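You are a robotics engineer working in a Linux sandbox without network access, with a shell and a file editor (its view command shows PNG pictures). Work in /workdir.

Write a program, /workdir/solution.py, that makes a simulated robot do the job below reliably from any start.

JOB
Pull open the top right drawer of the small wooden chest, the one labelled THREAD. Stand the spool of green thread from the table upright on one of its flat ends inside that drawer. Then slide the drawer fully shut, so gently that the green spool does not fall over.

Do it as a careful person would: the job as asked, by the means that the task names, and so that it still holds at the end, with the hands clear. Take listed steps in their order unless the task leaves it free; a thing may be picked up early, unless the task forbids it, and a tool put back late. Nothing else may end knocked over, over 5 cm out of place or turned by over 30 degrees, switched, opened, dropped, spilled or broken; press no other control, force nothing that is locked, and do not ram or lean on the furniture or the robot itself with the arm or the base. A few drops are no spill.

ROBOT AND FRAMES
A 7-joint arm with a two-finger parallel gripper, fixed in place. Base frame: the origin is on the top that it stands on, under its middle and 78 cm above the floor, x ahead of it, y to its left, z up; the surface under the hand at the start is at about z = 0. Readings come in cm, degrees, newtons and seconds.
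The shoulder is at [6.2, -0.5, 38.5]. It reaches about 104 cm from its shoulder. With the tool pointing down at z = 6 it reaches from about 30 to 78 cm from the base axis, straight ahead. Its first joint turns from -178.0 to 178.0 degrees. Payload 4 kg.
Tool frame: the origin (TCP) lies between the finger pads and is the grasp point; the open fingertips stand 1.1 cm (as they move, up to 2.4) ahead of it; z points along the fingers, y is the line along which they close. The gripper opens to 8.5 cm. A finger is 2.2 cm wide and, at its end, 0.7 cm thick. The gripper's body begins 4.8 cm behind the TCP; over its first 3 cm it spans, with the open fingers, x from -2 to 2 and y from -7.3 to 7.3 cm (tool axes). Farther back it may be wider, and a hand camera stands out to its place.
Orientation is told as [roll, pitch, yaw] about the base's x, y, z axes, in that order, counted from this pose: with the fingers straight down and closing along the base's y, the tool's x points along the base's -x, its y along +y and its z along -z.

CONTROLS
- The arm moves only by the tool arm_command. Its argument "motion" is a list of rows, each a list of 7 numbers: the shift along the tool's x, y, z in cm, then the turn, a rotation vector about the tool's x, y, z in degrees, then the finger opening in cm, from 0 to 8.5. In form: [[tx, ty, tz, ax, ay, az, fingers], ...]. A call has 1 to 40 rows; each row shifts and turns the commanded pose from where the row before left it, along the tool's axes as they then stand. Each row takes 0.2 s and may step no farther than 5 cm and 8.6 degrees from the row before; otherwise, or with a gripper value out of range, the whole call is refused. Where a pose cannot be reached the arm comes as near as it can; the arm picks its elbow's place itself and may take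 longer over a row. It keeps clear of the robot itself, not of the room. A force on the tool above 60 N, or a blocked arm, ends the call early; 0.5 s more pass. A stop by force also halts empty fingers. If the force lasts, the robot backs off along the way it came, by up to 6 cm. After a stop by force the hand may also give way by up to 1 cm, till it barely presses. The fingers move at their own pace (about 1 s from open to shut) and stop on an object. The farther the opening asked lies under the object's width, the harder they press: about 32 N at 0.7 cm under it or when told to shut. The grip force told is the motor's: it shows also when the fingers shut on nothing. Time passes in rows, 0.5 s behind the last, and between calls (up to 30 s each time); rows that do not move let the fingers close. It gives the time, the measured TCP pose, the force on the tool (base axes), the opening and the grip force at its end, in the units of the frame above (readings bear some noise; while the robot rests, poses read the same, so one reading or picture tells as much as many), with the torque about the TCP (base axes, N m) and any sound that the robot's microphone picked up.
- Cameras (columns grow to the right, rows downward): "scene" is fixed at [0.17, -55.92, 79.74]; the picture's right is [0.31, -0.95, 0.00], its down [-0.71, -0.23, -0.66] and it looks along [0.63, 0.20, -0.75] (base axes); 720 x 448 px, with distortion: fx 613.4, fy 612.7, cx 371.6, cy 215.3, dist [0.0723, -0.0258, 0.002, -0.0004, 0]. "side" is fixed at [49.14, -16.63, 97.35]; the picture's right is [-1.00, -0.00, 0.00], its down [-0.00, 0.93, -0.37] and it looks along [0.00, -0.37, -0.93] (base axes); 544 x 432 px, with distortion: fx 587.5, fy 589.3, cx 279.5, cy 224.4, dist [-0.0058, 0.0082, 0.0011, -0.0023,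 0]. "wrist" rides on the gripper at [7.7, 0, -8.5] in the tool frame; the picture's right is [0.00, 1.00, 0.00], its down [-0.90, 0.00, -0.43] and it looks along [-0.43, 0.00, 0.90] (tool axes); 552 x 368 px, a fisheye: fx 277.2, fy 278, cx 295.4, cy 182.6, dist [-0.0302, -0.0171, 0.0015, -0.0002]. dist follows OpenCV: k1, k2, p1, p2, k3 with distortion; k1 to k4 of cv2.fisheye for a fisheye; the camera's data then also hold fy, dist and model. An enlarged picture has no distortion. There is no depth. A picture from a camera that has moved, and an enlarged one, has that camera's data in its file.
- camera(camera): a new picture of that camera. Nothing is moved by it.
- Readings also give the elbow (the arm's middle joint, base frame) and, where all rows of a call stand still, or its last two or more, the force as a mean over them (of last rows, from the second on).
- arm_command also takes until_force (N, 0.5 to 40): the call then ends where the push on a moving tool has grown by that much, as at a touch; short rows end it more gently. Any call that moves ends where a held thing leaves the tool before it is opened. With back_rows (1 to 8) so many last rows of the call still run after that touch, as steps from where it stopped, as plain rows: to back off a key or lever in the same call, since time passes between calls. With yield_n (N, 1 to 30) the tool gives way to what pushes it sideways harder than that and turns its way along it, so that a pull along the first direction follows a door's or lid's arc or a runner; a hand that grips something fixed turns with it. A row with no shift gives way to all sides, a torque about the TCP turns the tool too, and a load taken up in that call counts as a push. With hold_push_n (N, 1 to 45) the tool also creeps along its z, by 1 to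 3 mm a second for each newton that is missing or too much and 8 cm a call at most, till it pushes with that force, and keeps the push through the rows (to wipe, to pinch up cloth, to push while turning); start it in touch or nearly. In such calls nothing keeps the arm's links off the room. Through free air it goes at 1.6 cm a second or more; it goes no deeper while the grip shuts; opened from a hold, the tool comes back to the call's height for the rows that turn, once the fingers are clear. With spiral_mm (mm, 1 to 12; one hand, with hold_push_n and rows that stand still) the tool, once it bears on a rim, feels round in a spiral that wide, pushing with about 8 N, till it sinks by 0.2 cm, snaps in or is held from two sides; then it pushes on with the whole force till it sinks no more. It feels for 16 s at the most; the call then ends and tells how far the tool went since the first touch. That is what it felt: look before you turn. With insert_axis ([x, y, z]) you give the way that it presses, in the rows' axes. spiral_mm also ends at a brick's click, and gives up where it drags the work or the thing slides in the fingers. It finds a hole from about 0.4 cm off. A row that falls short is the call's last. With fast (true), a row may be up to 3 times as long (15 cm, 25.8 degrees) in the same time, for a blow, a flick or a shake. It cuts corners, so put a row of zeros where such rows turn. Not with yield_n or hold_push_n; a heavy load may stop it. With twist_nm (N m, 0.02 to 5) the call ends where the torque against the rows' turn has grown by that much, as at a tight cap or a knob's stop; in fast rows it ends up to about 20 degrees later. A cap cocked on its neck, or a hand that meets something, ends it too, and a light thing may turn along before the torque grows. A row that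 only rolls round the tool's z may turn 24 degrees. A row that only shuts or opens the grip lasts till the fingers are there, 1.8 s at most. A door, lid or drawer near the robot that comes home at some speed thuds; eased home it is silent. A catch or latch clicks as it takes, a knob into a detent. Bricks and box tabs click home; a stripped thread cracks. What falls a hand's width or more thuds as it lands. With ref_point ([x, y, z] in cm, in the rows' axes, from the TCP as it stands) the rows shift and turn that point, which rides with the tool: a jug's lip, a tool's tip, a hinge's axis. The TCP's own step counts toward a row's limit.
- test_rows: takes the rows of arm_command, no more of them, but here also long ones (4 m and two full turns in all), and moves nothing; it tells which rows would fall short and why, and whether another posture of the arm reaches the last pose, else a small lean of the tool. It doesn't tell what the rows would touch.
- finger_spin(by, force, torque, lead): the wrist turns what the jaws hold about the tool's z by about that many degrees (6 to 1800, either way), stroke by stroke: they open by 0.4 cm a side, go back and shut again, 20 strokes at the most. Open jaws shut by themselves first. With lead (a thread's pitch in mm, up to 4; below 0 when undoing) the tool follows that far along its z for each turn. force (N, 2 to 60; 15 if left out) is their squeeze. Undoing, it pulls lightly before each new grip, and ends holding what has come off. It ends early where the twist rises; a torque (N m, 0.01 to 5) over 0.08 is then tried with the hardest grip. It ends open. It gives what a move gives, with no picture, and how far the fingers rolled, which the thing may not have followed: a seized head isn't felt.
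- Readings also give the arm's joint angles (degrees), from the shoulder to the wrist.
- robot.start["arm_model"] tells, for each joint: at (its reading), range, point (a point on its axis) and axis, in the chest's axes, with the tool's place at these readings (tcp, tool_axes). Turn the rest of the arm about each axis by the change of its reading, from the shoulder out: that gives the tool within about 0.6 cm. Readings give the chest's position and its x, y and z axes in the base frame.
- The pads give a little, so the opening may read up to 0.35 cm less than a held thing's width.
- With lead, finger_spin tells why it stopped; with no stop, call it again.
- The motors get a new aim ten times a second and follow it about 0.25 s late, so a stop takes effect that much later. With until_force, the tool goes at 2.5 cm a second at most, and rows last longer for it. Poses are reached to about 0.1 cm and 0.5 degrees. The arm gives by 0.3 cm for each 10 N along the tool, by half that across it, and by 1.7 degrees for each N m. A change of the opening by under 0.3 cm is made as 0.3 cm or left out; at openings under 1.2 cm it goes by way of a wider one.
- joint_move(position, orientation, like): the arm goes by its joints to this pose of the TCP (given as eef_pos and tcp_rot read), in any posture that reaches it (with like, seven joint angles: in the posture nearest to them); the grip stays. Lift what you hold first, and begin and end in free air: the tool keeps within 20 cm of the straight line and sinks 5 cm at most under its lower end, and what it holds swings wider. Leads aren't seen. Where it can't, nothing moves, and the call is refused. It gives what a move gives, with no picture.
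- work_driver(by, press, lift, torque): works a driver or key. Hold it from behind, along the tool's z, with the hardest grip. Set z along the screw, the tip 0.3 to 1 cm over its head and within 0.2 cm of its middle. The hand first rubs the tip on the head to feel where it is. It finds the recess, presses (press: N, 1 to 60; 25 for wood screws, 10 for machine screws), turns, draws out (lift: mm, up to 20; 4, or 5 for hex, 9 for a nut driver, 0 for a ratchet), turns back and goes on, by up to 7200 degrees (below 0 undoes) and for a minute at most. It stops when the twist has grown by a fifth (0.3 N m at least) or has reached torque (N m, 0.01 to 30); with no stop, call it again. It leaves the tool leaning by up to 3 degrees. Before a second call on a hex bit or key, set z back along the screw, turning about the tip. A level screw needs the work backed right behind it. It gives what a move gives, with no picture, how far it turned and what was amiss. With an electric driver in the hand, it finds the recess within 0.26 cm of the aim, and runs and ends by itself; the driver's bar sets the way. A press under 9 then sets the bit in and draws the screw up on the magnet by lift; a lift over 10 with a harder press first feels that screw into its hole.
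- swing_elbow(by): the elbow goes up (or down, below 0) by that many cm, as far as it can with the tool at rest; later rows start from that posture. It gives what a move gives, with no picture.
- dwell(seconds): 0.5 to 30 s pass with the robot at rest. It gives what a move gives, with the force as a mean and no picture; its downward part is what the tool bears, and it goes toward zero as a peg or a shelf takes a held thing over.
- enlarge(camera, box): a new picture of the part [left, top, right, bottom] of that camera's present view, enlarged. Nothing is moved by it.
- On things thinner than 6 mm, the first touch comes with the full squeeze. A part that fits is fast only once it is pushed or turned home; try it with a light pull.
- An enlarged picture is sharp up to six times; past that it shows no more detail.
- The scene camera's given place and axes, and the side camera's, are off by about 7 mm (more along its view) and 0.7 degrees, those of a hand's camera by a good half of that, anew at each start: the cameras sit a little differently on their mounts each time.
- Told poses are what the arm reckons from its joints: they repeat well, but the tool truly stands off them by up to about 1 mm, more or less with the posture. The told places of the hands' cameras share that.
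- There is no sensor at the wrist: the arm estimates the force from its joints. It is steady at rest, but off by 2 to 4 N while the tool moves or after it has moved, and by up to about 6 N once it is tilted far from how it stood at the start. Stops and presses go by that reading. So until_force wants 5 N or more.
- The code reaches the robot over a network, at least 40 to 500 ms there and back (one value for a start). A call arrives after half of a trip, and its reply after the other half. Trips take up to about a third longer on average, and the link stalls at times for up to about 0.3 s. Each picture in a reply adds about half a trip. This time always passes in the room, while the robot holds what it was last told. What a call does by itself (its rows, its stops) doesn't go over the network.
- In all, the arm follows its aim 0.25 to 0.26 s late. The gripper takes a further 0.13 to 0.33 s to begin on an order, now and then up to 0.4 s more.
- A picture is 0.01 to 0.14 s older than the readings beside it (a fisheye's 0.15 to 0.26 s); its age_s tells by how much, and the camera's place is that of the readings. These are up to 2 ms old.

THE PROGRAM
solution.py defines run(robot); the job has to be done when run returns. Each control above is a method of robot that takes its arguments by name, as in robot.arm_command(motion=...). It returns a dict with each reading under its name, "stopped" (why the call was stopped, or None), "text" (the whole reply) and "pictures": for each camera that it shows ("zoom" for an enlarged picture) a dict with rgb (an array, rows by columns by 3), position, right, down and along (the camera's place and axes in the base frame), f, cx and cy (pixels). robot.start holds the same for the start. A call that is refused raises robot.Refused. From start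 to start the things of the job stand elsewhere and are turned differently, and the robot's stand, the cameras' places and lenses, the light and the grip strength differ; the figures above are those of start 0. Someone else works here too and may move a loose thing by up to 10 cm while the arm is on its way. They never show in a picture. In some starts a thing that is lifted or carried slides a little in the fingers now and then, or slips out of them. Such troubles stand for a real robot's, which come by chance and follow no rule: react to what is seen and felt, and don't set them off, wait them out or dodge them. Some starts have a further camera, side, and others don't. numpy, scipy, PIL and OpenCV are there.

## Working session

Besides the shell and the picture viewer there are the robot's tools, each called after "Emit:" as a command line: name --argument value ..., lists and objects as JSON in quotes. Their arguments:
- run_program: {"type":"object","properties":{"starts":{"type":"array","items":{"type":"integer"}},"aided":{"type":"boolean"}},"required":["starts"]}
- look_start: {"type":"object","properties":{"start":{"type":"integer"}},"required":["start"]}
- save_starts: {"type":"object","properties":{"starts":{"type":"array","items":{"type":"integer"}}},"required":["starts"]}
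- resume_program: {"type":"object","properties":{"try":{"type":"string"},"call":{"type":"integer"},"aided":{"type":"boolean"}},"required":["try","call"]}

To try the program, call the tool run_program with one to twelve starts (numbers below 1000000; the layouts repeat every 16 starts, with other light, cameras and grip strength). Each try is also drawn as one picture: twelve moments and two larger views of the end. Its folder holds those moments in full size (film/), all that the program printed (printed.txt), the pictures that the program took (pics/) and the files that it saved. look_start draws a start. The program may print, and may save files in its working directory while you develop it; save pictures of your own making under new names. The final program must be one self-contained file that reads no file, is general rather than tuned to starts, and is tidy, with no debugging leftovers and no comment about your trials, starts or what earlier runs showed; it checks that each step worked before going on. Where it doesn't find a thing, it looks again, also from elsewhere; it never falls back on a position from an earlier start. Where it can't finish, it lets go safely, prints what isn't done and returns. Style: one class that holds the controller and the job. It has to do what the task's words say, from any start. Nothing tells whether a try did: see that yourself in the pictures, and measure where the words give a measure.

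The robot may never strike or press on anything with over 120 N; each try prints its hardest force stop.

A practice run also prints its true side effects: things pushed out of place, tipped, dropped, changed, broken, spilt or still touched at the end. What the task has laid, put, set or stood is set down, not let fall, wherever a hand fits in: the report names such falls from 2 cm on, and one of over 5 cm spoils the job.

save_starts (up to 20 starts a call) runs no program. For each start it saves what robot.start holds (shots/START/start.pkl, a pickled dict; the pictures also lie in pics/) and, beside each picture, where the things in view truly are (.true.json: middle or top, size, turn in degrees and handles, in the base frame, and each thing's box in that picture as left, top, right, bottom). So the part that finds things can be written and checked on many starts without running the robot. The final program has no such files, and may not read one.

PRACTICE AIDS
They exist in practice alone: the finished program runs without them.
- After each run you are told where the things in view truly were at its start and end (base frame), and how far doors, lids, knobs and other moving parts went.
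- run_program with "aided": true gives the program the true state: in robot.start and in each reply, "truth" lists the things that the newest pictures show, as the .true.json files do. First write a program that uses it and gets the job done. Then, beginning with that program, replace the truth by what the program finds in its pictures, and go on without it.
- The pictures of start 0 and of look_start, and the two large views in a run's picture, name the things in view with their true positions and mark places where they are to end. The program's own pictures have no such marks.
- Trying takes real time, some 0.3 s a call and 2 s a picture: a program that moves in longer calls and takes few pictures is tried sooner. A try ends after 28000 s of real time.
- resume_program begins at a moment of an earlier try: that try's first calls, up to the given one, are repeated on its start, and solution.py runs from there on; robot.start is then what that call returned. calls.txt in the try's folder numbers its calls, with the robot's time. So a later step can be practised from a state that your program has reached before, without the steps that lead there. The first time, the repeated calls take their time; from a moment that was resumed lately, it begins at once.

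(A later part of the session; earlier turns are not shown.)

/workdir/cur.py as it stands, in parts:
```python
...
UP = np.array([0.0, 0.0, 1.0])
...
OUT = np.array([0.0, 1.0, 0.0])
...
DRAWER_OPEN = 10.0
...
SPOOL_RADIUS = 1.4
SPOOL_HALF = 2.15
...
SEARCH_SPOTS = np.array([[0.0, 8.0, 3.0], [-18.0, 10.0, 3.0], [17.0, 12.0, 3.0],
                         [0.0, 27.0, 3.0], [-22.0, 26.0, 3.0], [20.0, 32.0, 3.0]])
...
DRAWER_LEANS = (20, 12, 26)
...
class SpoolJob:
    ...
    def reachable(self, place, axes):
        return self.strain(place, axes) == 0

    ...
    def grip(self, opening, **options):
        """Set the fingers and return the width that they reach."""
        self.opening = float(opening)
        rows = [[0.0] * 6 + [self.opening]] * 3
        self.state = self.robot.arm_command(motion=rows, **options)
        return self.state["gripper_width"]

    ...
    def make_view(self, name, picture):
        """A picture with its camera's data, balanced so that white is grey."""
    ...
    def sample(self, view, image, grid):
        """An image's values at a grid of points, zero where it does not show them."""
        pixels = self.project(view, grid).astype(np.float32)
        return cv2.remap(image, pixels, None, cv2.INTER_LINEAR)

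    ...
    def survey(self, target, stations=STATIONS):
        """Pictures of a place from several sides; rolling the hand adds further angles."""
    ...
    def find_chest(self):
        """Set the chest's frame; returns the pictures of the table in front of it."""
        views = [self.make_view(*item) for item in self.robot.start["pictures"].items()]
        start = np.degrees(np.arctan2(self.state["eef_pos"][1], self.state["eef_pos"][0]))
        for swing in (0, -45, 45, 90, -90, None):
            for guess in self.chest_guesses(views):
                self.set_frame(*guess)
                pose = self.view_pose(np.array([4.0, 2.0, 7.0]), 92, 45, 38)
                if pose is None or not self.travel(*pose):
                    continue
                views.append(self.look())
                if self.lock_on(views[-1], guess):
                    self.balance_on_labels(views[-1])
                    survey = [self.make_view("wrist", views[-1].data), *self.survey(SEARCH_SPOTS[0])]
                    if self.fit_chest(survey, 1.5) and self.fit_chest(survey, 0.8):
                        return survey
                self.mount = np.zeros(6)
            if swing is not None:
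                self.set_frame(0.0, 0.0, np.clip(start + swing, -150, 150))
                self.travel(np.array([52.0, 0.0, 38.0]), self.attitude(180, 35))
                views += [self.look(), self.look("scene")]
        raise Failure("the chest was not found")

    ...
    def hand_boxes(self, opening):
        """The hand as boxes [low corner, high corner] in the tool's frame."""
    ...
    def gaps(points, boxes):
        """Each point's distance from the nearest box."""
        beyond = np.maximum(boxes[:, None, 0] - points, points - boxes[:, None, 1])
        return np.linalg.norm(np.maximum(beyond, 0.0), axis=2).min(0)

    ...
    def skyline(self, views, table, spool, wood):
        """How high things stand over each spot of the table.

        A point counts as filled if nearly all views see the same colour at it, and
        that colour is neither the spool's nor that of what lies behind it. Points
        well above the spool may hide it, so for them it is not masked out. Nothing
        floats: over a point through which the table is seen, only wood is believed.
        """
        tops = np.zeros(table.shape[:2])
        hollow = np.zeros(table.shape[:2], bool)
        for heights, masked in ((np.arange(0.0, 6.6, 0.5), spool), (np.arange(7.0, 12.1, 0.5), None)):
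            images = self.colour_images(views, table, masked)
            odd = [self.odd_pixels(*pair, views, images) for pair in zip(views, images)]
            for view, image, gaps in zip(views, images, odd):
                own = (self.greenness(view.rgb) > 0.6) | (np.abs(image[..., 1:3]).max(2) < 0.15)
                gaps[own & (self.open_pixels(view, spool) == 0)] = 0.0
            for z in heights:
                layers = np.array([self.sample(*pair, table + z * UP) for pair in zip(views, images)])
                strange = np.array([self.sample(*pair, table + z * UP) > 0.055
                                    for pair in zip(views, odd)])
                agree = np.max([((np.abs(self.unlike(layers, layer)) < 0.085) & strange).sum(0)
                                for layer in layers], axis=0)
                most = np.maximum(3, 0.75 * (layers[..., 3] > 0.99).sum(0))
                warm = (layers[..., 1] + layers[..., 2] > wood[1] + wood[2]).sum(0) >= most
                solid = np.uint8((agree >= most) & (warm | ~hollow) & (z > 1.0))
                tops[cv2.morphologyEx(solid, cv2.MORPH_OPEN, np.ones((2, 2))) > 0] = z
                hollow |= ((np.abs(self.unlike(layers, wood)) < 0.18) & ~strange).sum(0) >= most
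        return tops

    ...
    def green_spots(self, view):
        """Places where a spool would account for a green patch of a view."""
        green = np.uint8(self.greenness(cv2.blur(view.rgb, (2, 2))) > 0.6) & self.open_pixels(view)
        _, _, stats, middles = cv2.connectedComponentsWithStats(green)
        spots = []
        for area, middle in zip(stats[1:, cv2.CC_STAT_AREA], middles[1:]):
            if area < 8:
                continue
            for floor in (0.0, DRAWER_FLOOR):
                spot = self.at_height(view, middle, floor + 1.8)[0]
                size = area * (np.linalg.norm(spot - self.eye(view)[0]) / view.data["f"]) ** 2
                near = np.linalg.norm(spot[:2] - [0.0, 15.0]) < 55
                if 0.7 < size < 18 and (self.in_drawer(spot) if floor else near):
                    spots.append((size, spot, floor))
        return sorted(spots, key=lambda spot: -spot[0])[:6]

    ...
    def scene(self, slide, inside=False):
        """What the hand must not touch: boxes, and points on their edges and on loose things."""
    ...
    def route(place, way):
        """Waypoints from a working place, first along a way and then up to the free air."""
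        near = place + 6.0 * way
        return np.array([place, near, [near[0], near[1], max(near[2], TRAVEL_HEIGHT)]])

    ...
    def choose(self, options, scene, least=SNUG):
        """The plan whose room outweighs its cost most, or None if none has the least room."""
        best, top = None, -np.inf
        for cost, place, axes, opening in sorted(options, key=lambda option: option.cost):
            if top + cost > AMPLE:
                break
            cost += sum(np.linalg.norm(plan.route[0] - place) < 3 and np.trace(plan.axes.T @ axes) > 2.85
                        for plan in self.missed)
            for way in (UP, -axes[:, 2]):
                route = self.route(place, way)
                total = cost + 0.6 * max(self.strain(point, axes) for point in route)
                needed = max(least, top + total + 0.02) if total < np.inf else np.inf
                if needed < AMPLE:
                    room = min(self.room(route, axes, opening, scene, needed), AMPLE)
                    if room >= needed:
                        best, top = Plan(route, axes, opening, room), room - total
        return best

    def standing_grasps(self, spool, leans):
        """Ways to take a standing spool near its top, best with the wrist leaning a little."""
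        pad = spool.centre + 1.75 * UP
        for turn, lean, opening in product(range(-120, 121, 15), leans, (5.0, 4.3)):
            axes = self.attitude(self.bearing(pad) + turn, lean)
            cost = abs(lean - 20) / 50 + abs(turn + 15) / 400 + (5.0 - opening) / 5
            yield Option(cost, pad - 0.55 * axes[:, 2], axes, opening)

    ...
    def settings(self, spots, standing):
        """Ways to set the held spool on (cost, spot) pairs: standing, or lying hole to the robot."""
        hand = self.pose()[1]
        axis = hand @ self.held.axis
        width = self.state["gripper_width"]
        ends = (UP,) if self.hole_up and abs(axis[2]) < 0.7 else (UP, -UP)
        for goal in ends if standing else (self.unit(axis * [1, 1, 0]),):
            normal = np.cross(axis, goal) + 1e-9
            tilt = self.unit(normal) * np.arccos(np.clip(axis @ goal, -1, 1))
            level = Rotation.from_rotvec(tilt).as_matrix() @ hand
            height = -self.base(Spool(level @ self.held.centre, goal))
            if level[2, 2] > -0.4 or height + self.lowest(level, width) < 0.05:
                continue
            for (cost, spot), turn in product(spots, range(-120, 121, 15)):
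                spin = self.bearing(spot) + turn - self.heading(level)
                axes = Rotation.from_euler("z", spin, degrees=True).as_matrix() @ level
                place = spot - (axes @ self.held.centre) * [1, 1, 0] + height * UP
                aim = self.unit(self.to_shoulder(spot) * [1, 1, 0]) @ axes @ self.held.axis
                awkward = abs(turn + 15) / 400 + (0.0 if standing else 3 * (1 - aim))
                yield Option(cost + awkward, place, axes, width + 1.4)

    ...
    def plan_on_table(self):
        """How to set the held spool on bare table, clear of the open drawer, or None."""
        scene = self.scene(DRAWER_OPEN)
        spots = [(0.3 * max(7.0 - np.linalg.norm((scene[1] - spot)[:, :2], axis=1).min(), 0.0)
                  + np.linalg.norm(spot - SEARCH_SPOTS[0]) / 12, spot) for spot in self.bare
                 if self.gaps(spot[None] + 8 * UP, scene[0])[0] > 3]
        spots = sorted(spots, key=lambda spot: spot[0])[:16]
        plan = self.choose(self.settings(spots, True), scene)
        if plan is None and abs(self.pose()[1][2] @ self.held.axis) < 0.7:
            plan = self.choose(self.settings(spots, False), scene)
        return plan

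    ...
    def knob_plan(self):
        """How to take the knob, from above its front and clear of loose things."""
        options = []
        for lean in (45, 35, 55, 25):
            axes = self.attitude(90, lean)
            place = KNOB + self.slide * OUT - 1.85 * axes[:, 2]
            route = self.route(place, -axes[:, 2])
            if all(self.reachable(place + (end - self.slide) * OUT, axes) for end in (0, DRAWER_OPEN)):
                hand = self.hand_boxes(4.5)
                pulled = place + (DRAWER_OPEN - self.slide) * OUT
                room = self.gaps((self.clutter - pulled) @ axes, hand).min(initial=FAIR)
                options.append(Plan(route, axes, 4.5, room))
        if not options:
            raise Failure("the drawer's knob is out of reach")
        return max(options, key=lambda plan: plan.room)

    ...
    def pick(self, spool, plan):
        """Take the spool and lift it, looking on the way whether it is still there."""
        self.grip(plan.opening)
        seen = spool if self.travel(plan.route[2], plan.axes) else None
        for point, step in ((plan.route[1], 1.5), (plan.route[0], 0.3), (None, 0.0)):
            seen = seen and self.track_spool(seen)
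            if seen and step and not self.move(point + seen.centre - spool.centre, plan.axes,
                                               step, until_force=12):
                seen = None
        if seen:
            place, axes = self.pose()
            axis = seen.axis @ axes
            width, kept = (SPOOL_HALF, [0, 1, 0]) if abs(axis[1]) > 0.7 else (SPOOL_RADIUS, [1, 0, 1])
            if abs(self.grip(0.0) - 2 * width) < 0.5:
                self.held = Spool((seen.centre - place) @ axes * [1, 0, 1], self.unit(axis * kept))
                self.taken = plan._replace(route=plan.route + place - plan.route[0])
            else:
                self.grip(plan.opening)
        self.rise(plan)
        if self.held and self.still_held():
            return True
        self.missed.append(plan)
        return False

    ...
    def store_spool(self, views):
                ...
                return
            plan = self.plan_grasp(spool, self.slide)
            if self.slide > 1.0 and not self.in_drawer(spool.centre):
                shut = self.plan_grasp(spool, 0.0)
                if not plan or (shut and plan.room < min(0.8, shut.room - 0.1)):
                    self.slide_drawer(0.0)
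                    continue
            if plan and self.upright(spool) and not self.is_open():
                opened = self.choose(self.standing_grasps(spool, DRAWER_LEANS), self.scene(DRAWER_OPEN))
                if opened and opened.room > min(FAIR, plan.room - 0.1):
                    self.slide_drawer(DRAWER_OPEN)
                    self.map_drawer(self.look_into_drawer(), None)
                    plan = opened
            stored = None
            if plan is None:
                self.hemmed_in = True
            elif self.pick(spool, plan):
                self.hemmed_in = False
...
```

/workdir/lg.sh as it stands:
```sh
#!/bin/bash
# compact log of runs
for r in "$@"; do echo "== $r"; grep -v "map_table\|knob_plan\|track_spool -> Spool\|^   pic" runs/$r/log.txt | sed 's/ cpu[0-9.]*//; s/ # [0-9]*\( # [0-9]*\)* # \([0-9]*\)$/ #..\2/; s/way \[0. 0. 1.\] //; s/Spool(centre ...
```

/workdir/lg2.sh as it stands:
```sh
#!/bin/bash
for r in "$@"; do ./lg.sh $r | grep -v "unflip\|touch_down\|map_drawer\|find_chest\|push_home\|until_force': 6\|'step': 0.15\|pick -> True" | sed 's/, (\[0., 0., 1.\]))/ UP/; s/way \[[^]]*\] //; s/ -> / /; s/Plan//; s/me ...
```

```bash
cd /workdir; ./lg2.sh 017_start28; python3 - <<'E'
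def sub(p,a,b):
    s=open(p).read(); assert a in s,(p,a); open(p,'w').write(s.replace(a,b))
sub('src/d_chest.py','''                    survey = [self.make_view("wrist", views[-1].data), *self.survey(SEARCH_SPOTS[0])]
''','''                    survey = [self.make_view("wrist", views[-1].data)]
                    survey += self.survey(SEARCH_SPOTS[0])
''')
sub('src/e_room.py','''        for heights, masked in ((np.arange(0.0, 6.6, 0.5), spool), (np.arange(7.0, 12.1, 0.5), None)):
''','''        levels = np.arange(0.0, 12.1, 0.5)
        for heights, masked in ((levels[levels < 7], spool), (levels[levels >= 7], None)):
''')
sub('src/e_room.py','''                layers = np.array([self.sample(*pair, table + z * UP) for pair in zip(views, images)])
                strange = np.array([self.sample(*pair, table + z * UP) > 0.055
                                    for pair in zip(views, odd)])
''','''                plane = table + z * UP
                layers = np.array([self.sample(*pair, plane) for pair in zip(views, images)])
                strange = np.array([self.sample(*pair, plane) > 0.055 for pair in zip(views, odd)])
''')
sub('src/g_plan.py','''            cost += sum(np.linalg.norm(plan.route[0] - place) < 3 and np.trace(plan.axes.T @ axes) > 2.85
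                        for plan in self.missed)
''','''            cost += sum(np.linalg.norm(plan.route[0] - place) < 3
                        and np.trace(plan.axes.T @ axes) > 2.85 for plan in self.missed)
''')
sub('src/g_plan.py','''"""Ways to set the held spool on (cost, spot) pairs: standing, or lying hole to the robot."""''','''"""Ways to set the held spool on (cost, spot) pairs, standing or lying hole to robot."""''')
sub('src/g_plan.py','''        spots = [(0.3 * max(7.0 - np.linalg.norm((scene[1] - spot)[:, :2], axis=1).min(), 0.0)
                  + np.linalg.norm(spot - SEARCH_SPOTS[0]) / 12, spot) for spot in self.bare
                 if self.gaps(spot[None] + 8 * UP, scene[0])[0] > 3]
''','''        spots = []
        for spot in self.bare:
            distance = np.linalg.norm(spot - SEARCH_SPOTS[0])
            space = np.linalg.norm((scene[1] - spot)[:, :2], axis=1).min()
            if distance < 22 and self.gaps(spot[None] + 8 * UP, scene[0])[0] > 3:
                spots.append((distance / 12 + 0.3 * max(7.0 - space, 0.0), spot))
''')
sub('src/h_steps.py','''            if all(self.reachable(place + (end - self.slide) * OUT, axes) for end in (0, DRAWER_OPEN)):
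                hand = self.hand_boxes(4.5)
                pulled = place + (DRAWER_OPEN - self.slide) * OUT
                room''','''            pushed, pulled = (place + (end - self.slide) * OUT for end in (0, DRAWER_OPEN))
            if self.reachable(pushed, axes) and self.reachable(pulled, axes):
                hand = self.hand_boxes(4.5)
                room''')
sub('src/h_steps.py','''            width, kept = (SPOOL_HALF, [0, 1, 0]) if abs(axis[1]) > 0.7 else (SPOOL_RADIUS, [1, 0, 1])
            if abs(self.grip(0.0) - 2 * width) < 0.5:
''','''            by_ends = abs(axis[1]) > 0.7
            half, kept = (SPOOL_HALF, [0, 1, 0]) if by_ends else (SPOOL_RADIUS, [1, 0, 1])
            if abs(self.grip(0.0) - 2 * half) < 0.5:
''')
sub('src/h_steps.py','''                opened = self.choose(self.standing_grasps(spool, DRAWER_LEANS), self.scene(DRAWER_OPEN))
''','''                grasps = self.standing_grasps(spool, DRAWER_LEANS)
                opened = self.choose(grasps, self.scene(DRAWER_OPEN))
''')
E
./build.sh empty.py cur.py; ./build.sh dev4.py; awk 'length>100{print FILENAME": "FNR": "length}' src/*.py; python3 -c "import solution"
```

```text
== 017_start28
73s slide True 0.03
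73s spot_spool ([-9.51, -5.42, 2.15]) UP 
73s plan_grasp None #..9
103s spot_spool ([-9.53, -5.47, 2.15]) UP #..14
117s spot_spool ([-9.46, -5.34, 2.15]) UP 
117s plan_grasp ([-10.08 -5.15 5.5 ] head -147 lean 15 op 4.4 room 0.16) # 15
156s still_held True ([-1.09, 0. , 3.47]), ([ 0.48, 0. , -0.88]))
156s plan_on_table ([-7.02 18.07 5.72] head -175 lean 28 op 4.0 room 1.85) # 19
161s still_held True ([-1.21, 0. , 3.69]), ([ 0.48, -0. , -0.88]))
180s release [-6.37 18.18 1.73] #..23
202s spot_spool ([-5.65, 19.97, 2.15]) UP 
202s plan_grasp ([-5.69 20.08 4.44] head 112 lean 12 op 5.0 room 1.69) 
226s slide True 9.94 # 26
254s still_held True ([-0.41, -0. , 2.26]), ([ 0.2 , -0. , -0.98]))
254s plan_in_drawer ([-0.02 5.2 12.15] head 106 lean 12 op 4.2 room 1.13) # 31
258s still_held True ([-0.46, -0. , 2.28]), ([ 0.2 , -0. , -0.98]))
273s release [-0.04 5.26 9.86] #..35
296s spot_spool ([0.01, 5.19, 9.85]) UP 
325s slide True 0.00
```

Emit:
run_program --starts '[33,38,40,46]'

```text
start 33: the program ran to its end; ended at 990 s after 463 calls; force stops 0; side effects: green thread tipped; picture: runs/018_start33/film.png
truly, at the start (base frame, cm): thread drawer middle [52.7, -64.6, 9.1], slid to 0.0 (shut 0.0, open 10.5); thread spool middle [42.6, -43.5, 2.2], turned 124.0 degrees; love stamp middle [37.7, -26.8, 0.8], turned 180.0 degrees; thank you stamp middle [36.9, -25.0, 0.8], turned 180.0 degrees; wish stamp middle [40.1, -32.6, 0.8], turned 180.0 degrees; sage ink lid middle [48.5, -32.0, 1.3], turned -175.0 degrees; clear stamp sheet middle [36.7, -30.8, 0.6], turned -156.0 degrees; second dandelion stamp middle [33.8, -28.0, 0.8], turned 180.0 degrees; big dandelion stamp middle [31.9, -27.9, 0.8], turned 180.0 degrees; sage ink pad middle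 [48.5, -32.0, 0.8], turned -175.0 degrees; blank black card middle [48.5, -21.5, 0.0], its own corners [[52.4, -18.0, 0.0], [44.2, -18.4, 0.0], [44.6, -25.0, 0.0], [52.8, -24.6, 0.0]], 100% lying open; puffball stamp middle [33.2, -33.3, 0.8], turned 180.0 degrees; ink blending tool middle [53.0, -41.5, 3.4], turned 180.0 degrees; coral ink lid middle [60.0, -32.0, 1.3], turned 176.0 degrees; flower mug sticker middle [26.8, -39.2, 0.8], turned -180.0 degrees; coral ink pad middle [60.0, -32.0, 0.8], turned 176.0 degrees
truly, at the end (base frame, cm): thread drawer middle [52.7, -64.6, 9.1], slid to 0.0 (shut 0.0, open 10.5); thread spool middle [43.9, -46.4, 1.4], turned -95.0 degrees; ink blending tool middle [53.0, -41.5, 3.4], turned 180.0 degrees; glue stick middle [60.0, -42.0, 4.9], turned -180.0 degrees; white card layer middle [31.9, -47.9, 0.6], its own corners [[35.2, -39.7, 0.7], [24.8, -42.6, 0.6], [28.5, -56.1, 0.6], [38.9, -53.2, 0.6]], 100% lying open; sage ink lid middle [48.5, -32.0, 1.3], turned -175.0 degrees; wish stamp middle [40.1, -32.6, 0.8], turned 180.0 degrees; sage ink pad middle [48.5, -32.0, 0.8], turned -175.0 degrees; floral paper panel middle [28.3, -41.9, 0.7], its own corners [[32.5, -34.7, 0.6], [22.5, -35.9, 0.6], [24.1, -49.1, 0.7], [34.1, -47.9, 0.7]], 100% lying open; green dandelion panel middle [28.1, -42.1, 0.7], its own corners [[31.5, -36.1, 0.7], [23.9, -36.7, 0.7], [24.7, -48.0, 0.7], [32.4, -47.5, 0.7]], 100% lying open; clear stamp sheet middle [36.7, -30.8, 0.6], turned -156.0 degrees; hello stamp middle [39.1, -28.8, 0.8], turned 180.0 degrees; flower mug sticker middle [26.8, -39.2, 0.8], turned -180.0 degrees; spare drawer middle [52.7, -64.6, 2.5], slid to 0.0 (shut 0.0, open 10.5); second dandelion stamp middle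 [33.8, -28.0, 0.8], turned 180.0 degrees; love stamp middle [37.7, -26.8, 0.8], turned 180.0 degrees
truly, parts that move: thread drawer slides from 0 (shut) to 105 (open) mm: 0 at the start, 0 to 97.8 on the way, 0 at the end; clips drawer slides from 0 (shut) to 105 (open) mm: 0 at the start, 0 to 0 on the way, 0 at the end; spare drawer slides from 0 (shut) to 105 (open) mm: 0 at the start, 0 to 0 on the way, 0 at the end; tags drawer slides from 0 (shut) to 105 (open) mm: 0 at the start, 0 to 0 on the way, 0 at the end; buttons drawer slides from 0 (shut) to 105 (open) mm: 0 at the start, 0 to 0 on the way, 0 at the end; left clip turns from 0 (shut) to 95 (open) degrees: 62 at the start, 62 to 62 on the way, 62 at the end
Not done: opening the drawer, standing the green spool in it, shutting the drawer (the green spool could not be stood in the drawer).

start 38: the program ran to its end; ended at 667 s after 315 calls; force stops 0; side effects: none; picture: runs/018_start38/film.png
truly, at the start (base frame, cm): thread drawer middle [-4.9, -79.4, 9.1], slid to 0.0 (shut 0.0, open 10.5); thread spool middle [1.7, -65.2, 2.2], turned -93.0 degrees; sage ink lid middle [15.2, -53.4, 1.3], turned 140.0 degrees; sage ink pad middle [15.2, -53.4, 0.8], turned 140.0 degrees; blank black card middle [22.6, -46.0, 0.0], its own corners [[27.9, -46.3, 0.0], [21.8, -40.8, 0.0], [17.4, -45.7, 0.0], [23.5, -51.2, 0.0]], 100% lying open; coral ink lid middle [23.3, -61.5, 1.3], turned 131.0 degrees; hello stamp middle [10.8, -44.5, 0.8], turned 135.0 degrees; coral ink pad middle [23.3, -61.5, 0.8], turned 131.0 degrees; wish stamp middle [8.9, -47.8, 0.8], turned 135.0 degrees; blank cream card middle [30.8, -54.1, 0.0], its own corners [[36.2, -55.3, 0.0], [30.3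, -48.5, 0.0], [25.3, -52.9, 0.0], [31.2, -59.7, 0.0]], 100% lying open; love stamp middle [11.3, -42.1, 0.8], turned 135.0 degrees; ink blending tool middle [11.7, -63.3, 3.4], turned 135.0 degrees; thank you stamp middle [12.0, -40.3, 0.8], turned 135.0 degrees; glue stick middle [16.3, -68.6, 4.9], turned 135.0 degrees; clear stamp sheet middle [7.7, -44.2, 0.6], turned 159.0 degrees; second dandelion stamp middle [7.7, -40.1, 0.8], turned 135.0 degrees
truly, at the end (base frame, cm): thread drawer middle [-4.9, -79.4, 9.1], slid to -0.0 (shut 0.0, open 10.5); thread spool middle [-4.3, -78.7, 9.9], turned 118.0 degrees; clips drawer middle [4.2, -88.4, 9.1], slid to 0.0 (shut 0.0, open 10.5); glue stick middle [16.3, -68.6, 4.9], turned 135.0 degrees; spare drawer middle [-4.9, -79.4, 2.5], slid to 0.0 (shut 0.0, open 10.5); ink blending tool middle [11.7, -63.3, 3.4], turned 135.0 degrees; tags drawer middle [4.2, -88.4, 2.5], slid to 0.0 (shut 0.0, open 10.5); pen pot middle [-19.8, -71.4, 4.9], turned 135.0 degrees; sage ink lid middle [15.2, -53.4, 1.4], turned 139.0 degrees; white card layer middle [-7.8, -52.9, 0.6], its own corners [[0.4, -49.5, 0.7], [-9.0, -44.1, 0.6], [-15.9, -56.3, 0.6], [-6.6, -61.6, 0.6]], 100% lying open; buttons drawer middle [13.2, -97.5, 9.1], slid to 0.0 (shut 0.0, open 10.5); coral ink lid middle [23.0, -61.3, 1.3], turned 130.0 degrees; sage ink pad middle [15.2, -53.4, 0.8], turned 140.0 degrees; coral ink pad middle [23.0, -61.3, 0.8], turned 130.0 degrees; large ivory card sheet middle [21.0, -87.2, 0.0], its own corners [[33.6, -89.9, 0.0], [18.3, -74.6, 0.0], [8.4, -84.5, 0.0], [23.7, -99.8, 0.0]], 100% lying open; wish stamp middle [8.9, -47.8, 0.8], turned 135.0 degrees
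truly, parts that move: thread drawer slides from 0 (shut) to 105 (open) mm: 0 at the start, 0 to 97.1 on the way, -0 at the end; spare drawer slides from 0 (shut) to 105 (open) mm: 0 at the start, 0 to 0 on the way, 0 at the end; clips drawer slides from 0 (shut) to 105 (open) mm: 0 at the start, 0 to 0 on the way, 0 at the end; tags drawer slides from 0 (shut) to 105 (open) mm: 0 at the start, 0 to 0 on the way, 0 at the end; buttons drawer slides from 0 (shut) to 105 (open) mm: 0 at the start, 0 to 0 on the way, 0 at the end; left clip turns from 0 (shut) to 95 (open) degrees: 62 at the start, 62 to 62 on the way, 62 at the end
The green spool stands in the THREAD drawer, and the drawer is shut.

start 40: the program ran to its end; ended at 904 s after 442 calls; force stops 0; side effects: green thread tipped; picture: runs/018_start40/film.png
truly, at the start (base frame, cm): thread drawer middle [52.7, -64.6, 9.1], slid to 0.0 (shut 0.0, open 10.5); thread spool middle [43.9, -48.6, 2.2], turned -13.0 degrees; second dandelion stamp middle [33.8, -28.0, 0.8], turned 180.0 degrees; big dandelion stamp middle [31.9, -27.9, 0.8], turned 180.0 degrees; clear stamp sheet middle [36.7, -30.8, 0.6], turned -156.0 degrees; puffball stamp middle [33.2, -33.3, 0.8], turned 180.0 degrees; wish stamp middle [40.1, -32.6, 0.8], turned 180.0 degrees; sage ink lid middle [48.5, -32.0, 1.3], turned -175.0 degrees; flower mug sticker middle [26.8, -39.2, 0.8], turned 180.0 degrees; sage ink pad middle [48.5, -32.0, 0.8], turned -175.0 degrees; blank black card middle [48.5, -21.5, 0.0], its own corners [[52.4, -18.0, 0.0], [44.2, -18.4, 0.0], [44.6, -25.0, 0.0], [52.8, -24.6, 0.0]], 100% lying open; floral paper panel middle [28.3, -41.9, 0.7], its own corners [[32.4, -34.7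, 0.6], [22.5, -35.9, 0.6], [24.1, -49.2, 0.7], [34.0, -48.0, 0.7]], 100% lying open; green dandelion panel middle [28.1, -42.1, 0.7], its own corners [[31.5, -36.1, 0.7], [23.8, -36.7, 0.7], [24.7, -48.1, 0.7], [32.4, -47.5, 0.7]], 100% lying open; left clip middle [10.3, -34.3, 4.2], turned to 62.0 degrees (shut 0.0, open 95.0); white card layer middle [31.9, -47.9, 0.6], its own corners [[35.2, -39.7, 0.7], [24.8, -42.6, 0.6], [28.5, -56.1, 0.6], [38.9, -53.2, 0.6]], 100% lying open; ink blending tool middle [53.0, -41.5, 3.4], turned 180.0 degrees
truly, at the end (base frame, cm): thread drawer middle [52.7, -64.6, 9.1], slid to 0.0 (shut 0.0, open 10.5); thread spool middle [59.0, -38.4, 1.4], turned -95.0 degrees; thread drawer top [52.7, -66.4, 7.7], turned 180.0 degrees; glue stick middle [60.0, -42.0, 4.9], turned 180.0 degrees; ink blending tool middle [53.0, -41.5, 3.4], turned 180.0 degrees; coral ink lid middle [60.0, -32.0, 1.3], turned 176.0 degrees; coral ink pad middle [60.0, -32.0, 0.8], turned 176.0 degrees; sage ink lid middle [48.5, -32.0, 1.3], turned -175.0 degrees; sage ink pad middle [48.5, -32.0, 0.8], turned -175.0 degrees; thanks wood stamp middle [71.0, -30.5, 1.3], turned -174.0 degrees; marker pen middle [75.0, -41.6, 0.9], turned 175.0 degrees; blank cream card middle [60.0, -21.5, 0.0], its own corners [[64.7, -18.5, 0.0], [55.7, -17.9, 0.0], [55.3, -24.5, 0.0], [64.2, -25.1, 0.0]], 100% lying open; pencil middle [76.0, -37.2, 0.4], turned -174.0 degrees; wish stamp middle [40.1, -32.6, 0.8], turned 180.0 degrees; blank black card middle [48.5, -21.5, 0.0], its own corners [[52.4, -18.0, 0.0], [44.2, -18.4, 0.0], [44.6, -25.0, 0.0], [52.8, -24.6, 0.0]], 100% lying open; clips drawer middle [65.5, -64.6, 9.1], slid to 0.0 (shut 0.0, open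 10.5)
truly, parts that move: thread drawer slides from 0 (shut) to 105 (open) mm: 0 at the start, 0 to 0 on the way, 0 at the end; left clip turns from 0 (shut) to 95 (open) degrees: 62 at the start, 62 to 62 on the way, 62 at the end; clips drawer slides from 0 (shut) to 105 (open) mm: 0 at the start, 0 to 0 on the way, 0 at the end; spare drawer slides from 0 (shut) to 105 (open) mm: 0 at the start, 0 to 0 on the way, 0 at the end; peg jaw turns from 0 (shut) to 9 (open) degrees: -0 at the start, -0 to -0 on the way, -0 at the end
Not done: opening the drawer, standing the green spool in it, shutting the drawer (the green spool could not be stood in the drawer).

start 46: the program ran to its end; ended at 698 s after 346 calls; force stops 0; side effects: green thread tipped; picture: runs/018_start46/film.png
truly, at the start (base frame, cm): thread drawer middle [47.7, -59.6, 9.1], slid to 0.0 (shut 0.0, open 10.5); thread spool middle [44.7, -42.5, 2.2], turned 5.0 degrees; sage ink lid middle [43.5, -27.0, 1.3], turned -175.0 degrees; coral ink lid middle [55.0, -27.0, 1.3], turned 176.0 degrees; blank black card middle [43.5, -16.5, 0.0], its own corners [[47.4, -13.0, 0.0], [39.2, -13.4, 0.0], [39.6, -20.0, 0.0], [47.8, -19.6, 0.0]], 100% lying open; sage ink pad middle [43.5, -27.0, 0.8], turned -175.0 degrees; glue stick middle [55.0, -37.0, 4.9], turned 180.0 degrees; blank cream card middle [55.0, -16.5, 0.0], its own corners [[59.7, -13.5, 0.0], [50.7, -12.9, 0.0], [50.3, -19.5, 0.0], [59.3, -20.1, 0.0]], 100% lying open; coral ink pad middle [55.0, -27.0, 0.8], turned 176.0 degrees; ink blending tool middle [48.0, -36.5, 3.4], turned 180.0 degrees; hello stamp middle [34.1, -23.9, 0.8], turned 180.0 degrees; wish stamp middle [35.1, -27.6, 0.8],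 turned 180.0 degrees; love stamp middle [32.7, -21.8, 0.8], turned 180.0 degrees; thank you stamp middle [31.9, -20.0, 0.8], turned 180.0 degrees; thanks wood stamp middle [66.0, -25.5, 1.3], turned -174.0 degrees; clear stamp sheet middle [31.7, -25.8, 0.6], turned -156.0 degrees
truly, at the end (base frame, cm): thread drawer middle [47.7, -49.9, 9.1], slid to 9.68 (shut 0.0, open 10.5); thread spool middle [47.9, -49.6, 9.1], turned -170.0 degrees; thread drawer top [47.7, -51.7, 7.7], turned 180.0 degrees; sage ink lid middle [43.5, -27.0, 1.3], turned -175.0 degrees; ink blending tool middle [48.0, -36.5, 3.4], turned 180.0 degrees; glue stick middle [55.0, -37.0, 4.9], turned 180.0 degrees; sage ink pad middle [43.5, -27.0, 0.8], turned -175.0 degrees; wish stamp middle [35.1, -27.6, 0.8], turned 180.0 degrees; coral ink lid middle [55.0, -27.0, 1.3], turned 176.0 degrees; hello stamp middle [34.1, -23.9, 0.8], turned 180.0 degrees; coral ink pad middle [55.0, -27.0, 0.8], turned 176.0 degrees; clear stamp sheet middle [31.7, -25.8, 0.6], turned -156.0 degrees; love stamp middle [32.7, -21.8, 0.8], turned 180.0 degrees; blank black card middle [43.5, -16.5, 0.0], its own corners [[47.4, -13.0, 0.0], [39.2, -13.4, 0.0], [39.6, -20.0, 0.0], [47.8, -19.6, 0.0]], 100% lying open; thank you stamp middle [31.9, -20.0, 0.8], turned 180.0 degrees; puffball stamp middle [28.2, -28.3, 0.8], turned 180.0 degrees
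truly, parts that move: thread drawer slides from 0 (shut) to 105 (open) mm: 0 at the start, 0 to 96.8 on the way, 96.8 at the end; clips drawer slides from 0 (shut) to 105 (open) mm: 0 at the start, 0 to 0 on the way, 0 at the end; spare drawer slides from 0 (shut) to 105 (open) mm: 0 at the start, 0 to 0 on the way, 0 at the end; tags drawer slides from 0 (shut) to 105 (open) mm: 0 at the start, 0 to 0 on the way, 0 at the end; peg jaw turns from 0 (shut) to 9 (open) degrees: -0 at the start, -0 to -0 on the way, -0 at the end; buttons drawer slides from 0 (shut) to 105 (open) mm: 0 at the start, 0 to 0 on the way, 0 at the end
Not done: standing the green spool in it, shutting the drawer (the green spool could not be stood in the drawer).
```

```bash
cd /workdir; for r in 33 46; do ./lg2.sh 018_start$r | head -64; done
```

```text
== 018_start33
31s slide True 0.00
31s spot_spool ([-10.15, 15.4 , 2.15]) UP 
SCENARIO ('table', 35, 4)
31s plan_grasp ([-10.13 15.59 4.42] head 85 lean 20 op 5.0 room 2.00) 
55s slide True 9.82 # 7
DROP at [-10.2 15.61 8.41] None
95s still_held False None
95s pick False #..16
112s spot_spool ([-10.92, 19.6 , 1.4 ]), ([-0.83, 0.55, 0. ])) # 17
118s spot_spool ([-10.91, 19.66, 1.4 ]), ([-0.78, 0.62, 0. ])) 
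118s plan_grasp ([-11.02 19.52 2.89] head -128 lean 7 op 6.3 room 2.00) 
118s plan_grasp ([-11.02 19.52 2.89] head -128 lean 7 op 6.3 room 2.00) # 18
150s still_held True ([ 0.02, -0. , 1.7 ]), ([ 0., -1., 0.]))
150s plan_in_drawer None 
150s plan_on_table ([-5.61 19.27 3.09] head -133 lean 7 op 5.9 room 1.07) # 22
154s still_held True ([-0.06, 0. , 1.64]), ([ 0., -1., 0.]))
175s release [-5.48 19.32 1.37] #..28
196s spot_spool ([-4.86, 19.8 , 1.4 ]), ([ 0.72, -0.7 , 0. ])) # 29
202s spot_spool ([-4.86, 19.78, 1.4 ]), ([ 0.72, -0.69, 0. ])) 
202s plan_grasp ([-5.22 19.44 3.26] head -44 lean -1 op 3.9 room 1.75) 
202s plan_grasp ([-5.18 19.4 3.26] head 136 lean -1 op 3.9 room 1.75) # 30
240s pick False #..38
264s spot_spool ([-4.99, 19.71, 1.4 ]), ([-0.71, 0.71, 0. ])) # 39
270s spot_spool ([-4.94, 19.69, 1.4 ]), ([-0.7 , 0.72, -0. ])) 
270s plan_grasp ([-5.59 19.59 3.41] head 134 lean 14 op 5.0 room 1.25) 
270s plan_grasp ([-5.44 19.46 3.35] head 134 lean 7 op 3.9 room 1.90) # 40
300s pick False 
329s spot_spool ([-5.02, 19.65, 1.4 ]), ([ 0.68, -0.73, 0. ])) # 49
334s spot_spool ([-4.99, 19.58, 1.4 ]), ([ 0.67, -0.74, 0. ])) 
334s plan_grasp ([-5.13 19.46 2.89] head -138 lean 7 op 5.4 room 0.80) 
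334s plan_grasp ([-5.23 19.05 3.38] head 132 lean -9 op 3.9 room 1.72) 
364s slide True 0.05 #..55
379s spot_spool ([-5.01, 19.59, 1.4 ]), ([ 0.68, -0.73, 0. ])) # 56
383s spot_spool ([-5.02, 19.6 , 1.4 ]), ([ 0.67, -0.74, 0. ])) 
383s plan_grasp ([-5.25 19.08 3.38] head 132 lean -9 op 3.9 room 1.59) # 57
414s pick False #..64
429s spot_spool ([-4.98, 19.65, 1.4 ]), ([ 0.66, -0.75, 0. ])) # 65
434s spot_spool ([-4.99, 19.65, 1.4 ]), ([ 0.65, -0.76, 0. ])) 
434s plan_grasp ([-4.71 20.12 3.33] head 130 lean 7 op 5.0 room 0.77) # 66
465s pick False #..73
479s spot_spool ([-4.94, 19.68, 1.4 ]), ([ 0.64, -0.77, 0. ])) # 74
485s spot_spool ([-4.93, 19.69, 1.4 ]), ([ 0.63, -0.77, 0. ])) 
485s plan_grasp ([-5.07 19.58 2.89] head -141 lean 7 op 5.4 room 0.70) # 75
519s still_held True ([-0.04, 0. , 1.58]), ([0., 1., 0.]))
519s plan_on_table ([-8.78 16.37 2.97] head 57 lean 7 op 5.7 room 1.92) # 79
526s still_held True ([-0.12, 0. , 1.52]), ([0., 1., 0.]))
546s release [-8.75 16.3 1.47] #..84
560s spot_spool ([-8.86, 16.27, 1.4 ]), ([-0.83, 0.56, 0. ])) # 85
568s spot_spool ([-8.83, 16.29, 1.4 ]), ([ 0.85, -0.53, 0. ])) 
568s plan_grasp ([-8.99 16.38 2.89] head 148 lean 7 op 5.0 room 2.00) # 86
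600s pick False #..93
614s spot_spool ([-8.86, 16.31, 1.4 ]), ([-0.85, 0.53, 0. ])) # 94
623s spot_spool ([-8.85, 16.29, 1.4 ]), ([ 0.85, -0.53, 0. ])) 
623s plan_grasp ([-8.48 16.06 2.96] head 148 lean -17 op 5.0 room 2.00) # 95
654s pick False #..102
669s spot_spool ([-8.87, 16.26, 1.4 ]), ([-0.85, 0.53, 0. ])) # 103
678s spot_spool ([-8.87, 16.26, 1.4 ]), ([-0.85, 0.53, 0. ])) 
678s plan_grasp ([-8.97 16.1 2.89] head -122 lean 7 op 6.3 room 2.00) # 104
708s still_held True ([0. , 0. , 1.49]), ([-0., -1., -0.]))
708s plan_on_table ([-6.17 19.19 2.87] head -134 lean 7 op 5.7 room 1.06) # 108
712s still_held True ([-0.04, 0. , 1.46]), ([ 0., -1., 0.]))
732s release [-6.06 19.27 1.41] #..113
750s spot_spool ([-6.11, 19.38, 1.4 ]), ([ 0.71, -0.71, -0. ])) # 114
== 018_start46
19s slide True 0.02
19s spot_spool ([-3. , 11.34, 2.15]) UP 
SCENARIO ('drawer', -20, 4)
19s plan_grasp ([-3.19 11.3 4.42] head -167 lean 20 op 5.0 room 2.00) # 6
50s still_held True ([-0.58, 0. , 2. ]), ([ 0.34, 0. , -0.94]))
50s plan_on_table ([-9.46 17. 4.23] head 72 lean 20 op 4.1 room 2.00) # 10
56s still_held True ([-0.58, 0. , 2. ]), ([ 0.34, 0. , -0.94]))
74s release [-9.51 16.91 2.29] #..15
87s spot_spool ([-9.53, 16.87, 2.15]) UP 
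87s plan_grasp ([-9.47 17.05 4.42] head 72 lean 20 op 5.0 room 2.00) 
110s slide True 9.77 # 17
137s still_held True ([-0.63, -0. , 2.11]), ([ 0.34, -0. , -0.94]))
137s plan_in_drawer ([-0.02 5.08 12.05] head 101 lean 20 op 4.1 room 0.82) 
DROP at [ 0.07 5. 15.68] None
151s still_held False None #..27
168s spot_spool ([0.12, 4.33, 9.1 ]), ([-0.17, 0.99, 0. ])) # 28
172s spot_spool ([0.12, 4.33, 9.1 ]), ([-0.17, 0.99, 0. ])) 
172s plan_grasp None #..34
193s spot_spool ([0.12, 4.38, 9.1 ]), ([-0.18, 0.98, 0. ])) #..38
208s spot_spool ([0.15, 4.23, 9.1 ]), ([-0.17, 0.99, 0. ])) # 39
214s spot_spool ([0.15, 4.23, 9.1 ]), ([-0.17, 0.99, 0. ])) 
214s plan_grasp None #..45
239s spot_spool ([0.15, 4.41, 9.1 ]), ([-0.15, 0.99, 0. ])) #..49
253s spot_spool ([0.15, 4.3 , 9.1 ]), ([-0.18, 0.98, 0. ])) # 50
257s spot_spool ([0.15, 4.3 , 9.1 ]), ([-0.18, 0.98, 0. ])) 
257s plan_grasp None #..56
281s spot_spool ([0.12, 4.39, 9.1 ]), ([-0.18, 0.98, 0. ])) #..60
295s spot_spool ([0.12, 4.32, 9.1 ]), ([-0.18, 0.98, 0. ])) # 61
300s spot_spool ([0.12, 4.32, 9.1 ]), ([-0.18, 0.98, 0. ])) 
300s plan_grasp None #..67
324s spot_spool ([0.15, 4.35, 9.1 ]), ([-0.16, 0.99, 0. ])) #..71
338s spot_spool ([0.14, 4.25, 9.1 ]), ([-0.18, 0.98, 0. ])) # 72
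343s spot_spool ([0.14, 4.27, 9.1 ]), ([-0.18, 0.98, 0. ])) 
343s plan_grasp None #..78
368s spot_spool ([0.15, 4.35, 9.1 ]), ([-0.17, 0.99, 0. ])) #..82
383s spot_spool ([0.12, 4.26, 9.1 ]), ([-0.18, 0.98, 0. ])) # 83
389s spot_spool ([0.15, 4.34, 9.1 ]), ([-0.18, 0.98, 0. ])) 
389s plan_grasp None #..89
419s spot_spool ([0.16, 4.4 , 9.1 ]), ([-0.13, 0.99, 0. ])) #..93
434s spot_spool ([0.16, 4.29, 9.1 ]), ([-0.18, 0.98, 0. ])) # 94
440s spot_spool ([0.16, 4.29, 9.1 ]), ([-0.18, 0.98, 0. ])) 
440s plan_grasp None #..100
468s spot_spool ([0.12, 4.33, 9.1 ]), ([-0.17, 0.99, 0. ])) #..104
483s spot_spool ([0.17, 4.31, 9.1 ]), ([-0.17, 0.99, 0. ])) # 105
489s spot_spool ([0.13, 4.25, 9.1 ]), ([-0.18, 0.98, 0. ])) 
489s plan_grasp None #..111
519s spot_spool ([0.16, 4.36, 9.1 ]), ([-0.17, 0.99, 0. ])) #..115
534s spot_spool ([0.13, 4.27, 9.1 ]), ([-0.18, 0.98, 0. ])) # 116
540s spot_spool ([0.14, 4.29, 9.1 ]), ([-0.18, 0.98, 0. ])) 
540s plan_grasp None #..122
567s spot_spool ([0.14, 4.35, 9.1 ]), ([-0.17, 0.99, 0. ])) #..126
582s spot_spool ([0.15, 4.34, 9.1 ]), ([-0.18, 0.98, 0. ])) # 127
587s spot_spool ([0.15, 4.34, 9.1 ]), ([-0.18, 0.98, 0. ])) 
587s plan_grasp None #..133
611s spot_spool ([0.14, 4.3 , 9.1 ]), ([-0.17, 0.99, 0. ])) #..137
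626s spot_spool ([0.14, 4.3 , 9.1 ]), ([-0.17, 0.99, 0. ])) # 138
631s spot_spool ([0.14, 4.3 , 9.1 ]), ([-0.17, 0.99, 0. ])) 
631s plan_grasp None #..144
661s spot_spool ([0.13, 4.36, 9.1 ]), ([-0.17, 0.99, 0. ])) #..148
676s spot_spool ([0.14, 4.3 , 9.1 ]), ([-0.19, 0.98, 0. ])) # 149
683s spot_spool ([0.16, 4.29, 9.1 ]), ([-0.16, 0.99, 0. ])) 
683s plan_grasp None 
```

```bash
cd /workdir; ./lg2.sh 018_start38 | head -70;  ./lg2.sh 018_start40 | head -16
```

```text
== 018_start38
28s slide True 0.00
28s spot_spool ([-5.43, 8.89, 2.15]) UP 
SCENARIO ('pick2', 0, 0)
28s plan_grasp ([-5.47 9.08 4.42] head 101 lean 20 op 5.0 room 2.00) # 6
55s still_held True ([-0.49, 0. , 2.18]), ([ 0.34, -0. , -0.94]))
55s plan_on_table ([-7.81 17.25 4.36] head -180 lean 20 op 4.2 room 2.00) # 10
60s still_held True ([-0.47, -0. , 2.13]), ([ 0.34, -0. , -0.94]))
79s release [-7.54 17.22 2.31] #..14
100s spot_spool ([-7.68, 17.24, 2.15]) UP 
100s plan_grasp ([-7.87 17.24 4.42] head -180 lean 20 op 5.0 room 2.00) 
123s slide True 9.68 # 17
DROP at [-7.81 17.27 19.49] None
156s still_held False None
156s pick False #..24
181s spot_spool ([ 7.34, 22.38, 1.4 ]), ([ 0.19, -0.98, -0. ])) # 27
187s spot_spool ([ 7.39, 22.37, 1.4 ]), ([-0.17, 0.98, -0. ])) 
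187s plan_grasp ([ 6.82 22.51 3.38] head -80 lean -9 op 3.9 room 0.31) 
187s plan_grasp ([ 6.82 22.51 3.38] head -80 lean -9 op 3.9 room 0.31) # 28
206s track_spool None 
206s pick False #..32
234s spot_spool ([ 7.39, 22.43, 1.4 ]), ([ 0.16, -0.99, -0. ])) # 35
241s spot_spool ([ 7.39, 22.43, 1.4 ]), ([-0.14, 0.99, -0. ])) 
241s plan_grasp ([ 6.83 22.59 3.38] head -82 lean -9 op 3.9 room 0.31) 
241s plan_grasp ([ 6.83 22.59 3.38] head -82 lean -9 op 3.9 room 0.31) # 36
258s track_spool None 
258s pick False #..40
286s spot_spool ([ 7.35, 22.37, 1.4 ]), ([ 0.17, -0.98, -0. ])) # 43
292s spot_spool ([ 7.37, 22.43, 1.4 ]), ([-0.14, 0.99, -0. ])) 
292s plan_grasp ([ 6.74 22.93 3.47] head 98 lean 22 op 3.9 room 0.34) 
292s plan_grasp ([ 6.74 22.93 3.47] head 98 lean 22 op 3.9 room 0.34) # 44
322s still_held True ([-0.32, 0. , 2.66]), ([-0.93, -0. , -0.38]))
322s plan_in_drawer None 
322s plan_on_table ([-10.05 16.33 3.89] head 118 lean 21 op 4.2 room 2.00) # 48
327s still_held True ([-0.32, 0. , 2.66]), ([-0.93, 0. , -0.38]))
346s release [-9.09 15.99 1.55] #..52
370s spot_spool ([-3.75, 18.48, 1.4 ]), ([ 0.34, -0.94, 0. ])) # 55
374s spot_spool ([-3.7 , 18.43, 1.4 ]), ([ 0.32, -0.95, 0. ])) 
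374s plan_grasp ([-4.07 18.31 2.95] head -161 lean 15 op 5.4 room 1.00) 
374s plan_grasp ([-4.43 18.18 2.96] head -161 lean 31 op 6.3 room 1.44) # 56
407s still_held True ([0.13, 0. , 1.56]), ([-0., 1., 0.]))
407s plan_in_drawer None 
407s plan_on_table ([-9.46 17.58 2.87] head 44 lean 15 op 5.7 room 2.00) # 60
414s still_held True ([0.21, 0. , 1.62]), ([-0., 1., 0.]))
434s release [-9.9 17.22 1.39] #..64
459s spot_spool ([-10.06, 17.18, 1.4 ]), ([-0.71, 0.71, 0. ])) # 67
466s spot_spool ([-10.03, 17.18, 1.4 ]), ([-0.67, 0.74, -0. ])) 
466s plan_grasp ([-10.76 18. 2.77] head 132 lean 47 op 5.0 room 2.00) 
466s plan_grasp ([-10.76 18. 2.77] head 132 lean 47 op 5.0 room 2.00) # 68
497s still_held True ([-0.56, -0. , 2.2 ]), ([-0.48, -0. , -0.88]))
497s plan_in_drawer None 
497s plan_on_table ([-7.91 18.96 3.81] head 33 lean -29 op 4.0 room 1.85) # 72
506s still_held True ([-0.58, -0. , 2.15]), ([-0.48, -0. , -0.88]))
525s release [-6.57 19.77 2.48] 
560s spot_spool ([-7.62, 18.87, 2.15]) UP 
560s plan_grasp ([-7.71 18.7 4.42] head -119 lean 20 op 5.0 room 2.00) 
560s plan_grasp ([-7.78 18.77 4.42] head -149 lean 20 op 5.0 room 2.00) # 79
592s still_held True ([-0.45, -0. , 2.22]), ([ 0.34, -0. , -0.94]))
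592s plan_in_drawer ([-0.07 5.2 12.09] head 103 lean 20 op 4.1 room 0.84) # 83
600s still_held True ([-0.46, 0. , 2.1 ]), ([ 0.34, -0. , -0.94]))
615s release [0.08 4.87 9.96] #..87
637s spot_spool ([-0.03, 4.9 , 9.85]) UP 
665s slide True 0.00
== 018_start40
18s slide True 0.01
18s spot_spool ([-8.83, 10.2 , 2.15]) UP 
SCENARIO ('table', 40, 9)
18s plan_grasp ([-8.86 10.39 4.42] head 99 lean 20 op 5.0 room 2.00) # 6
DROP at [-8.91 10.48 13.34] None
56s still_held False None
56s pick False #..13
69s spot_spool ([-8.49, 12.13, 1.4 ]), ([0.1, 1. , 0. ])) # 14
74s spot_spool ([-8.49, 12.13, 1.4 ]), ([0.08, 1. , 0. ])) 
74s plan_grasp ([-8.5 11.95 2.89] head -95 lean 7 op 5.0 room 2.00) # 15
108s pick False #..22
126s spot_spool ([-8.48, 12.11, 1.4 ]), ([ 0.08, 1. , -0. ])) # 23
130s spot_spool ([-8.48, 12.15, 1.4 ]), ([0.1 , 0.99, 0. ])) 
130s plan_grasp ([-8.48 12.13 2.9 ] head 84 lean -1 op 5.0 room 2.00) # 24
159s pick False #..31
```

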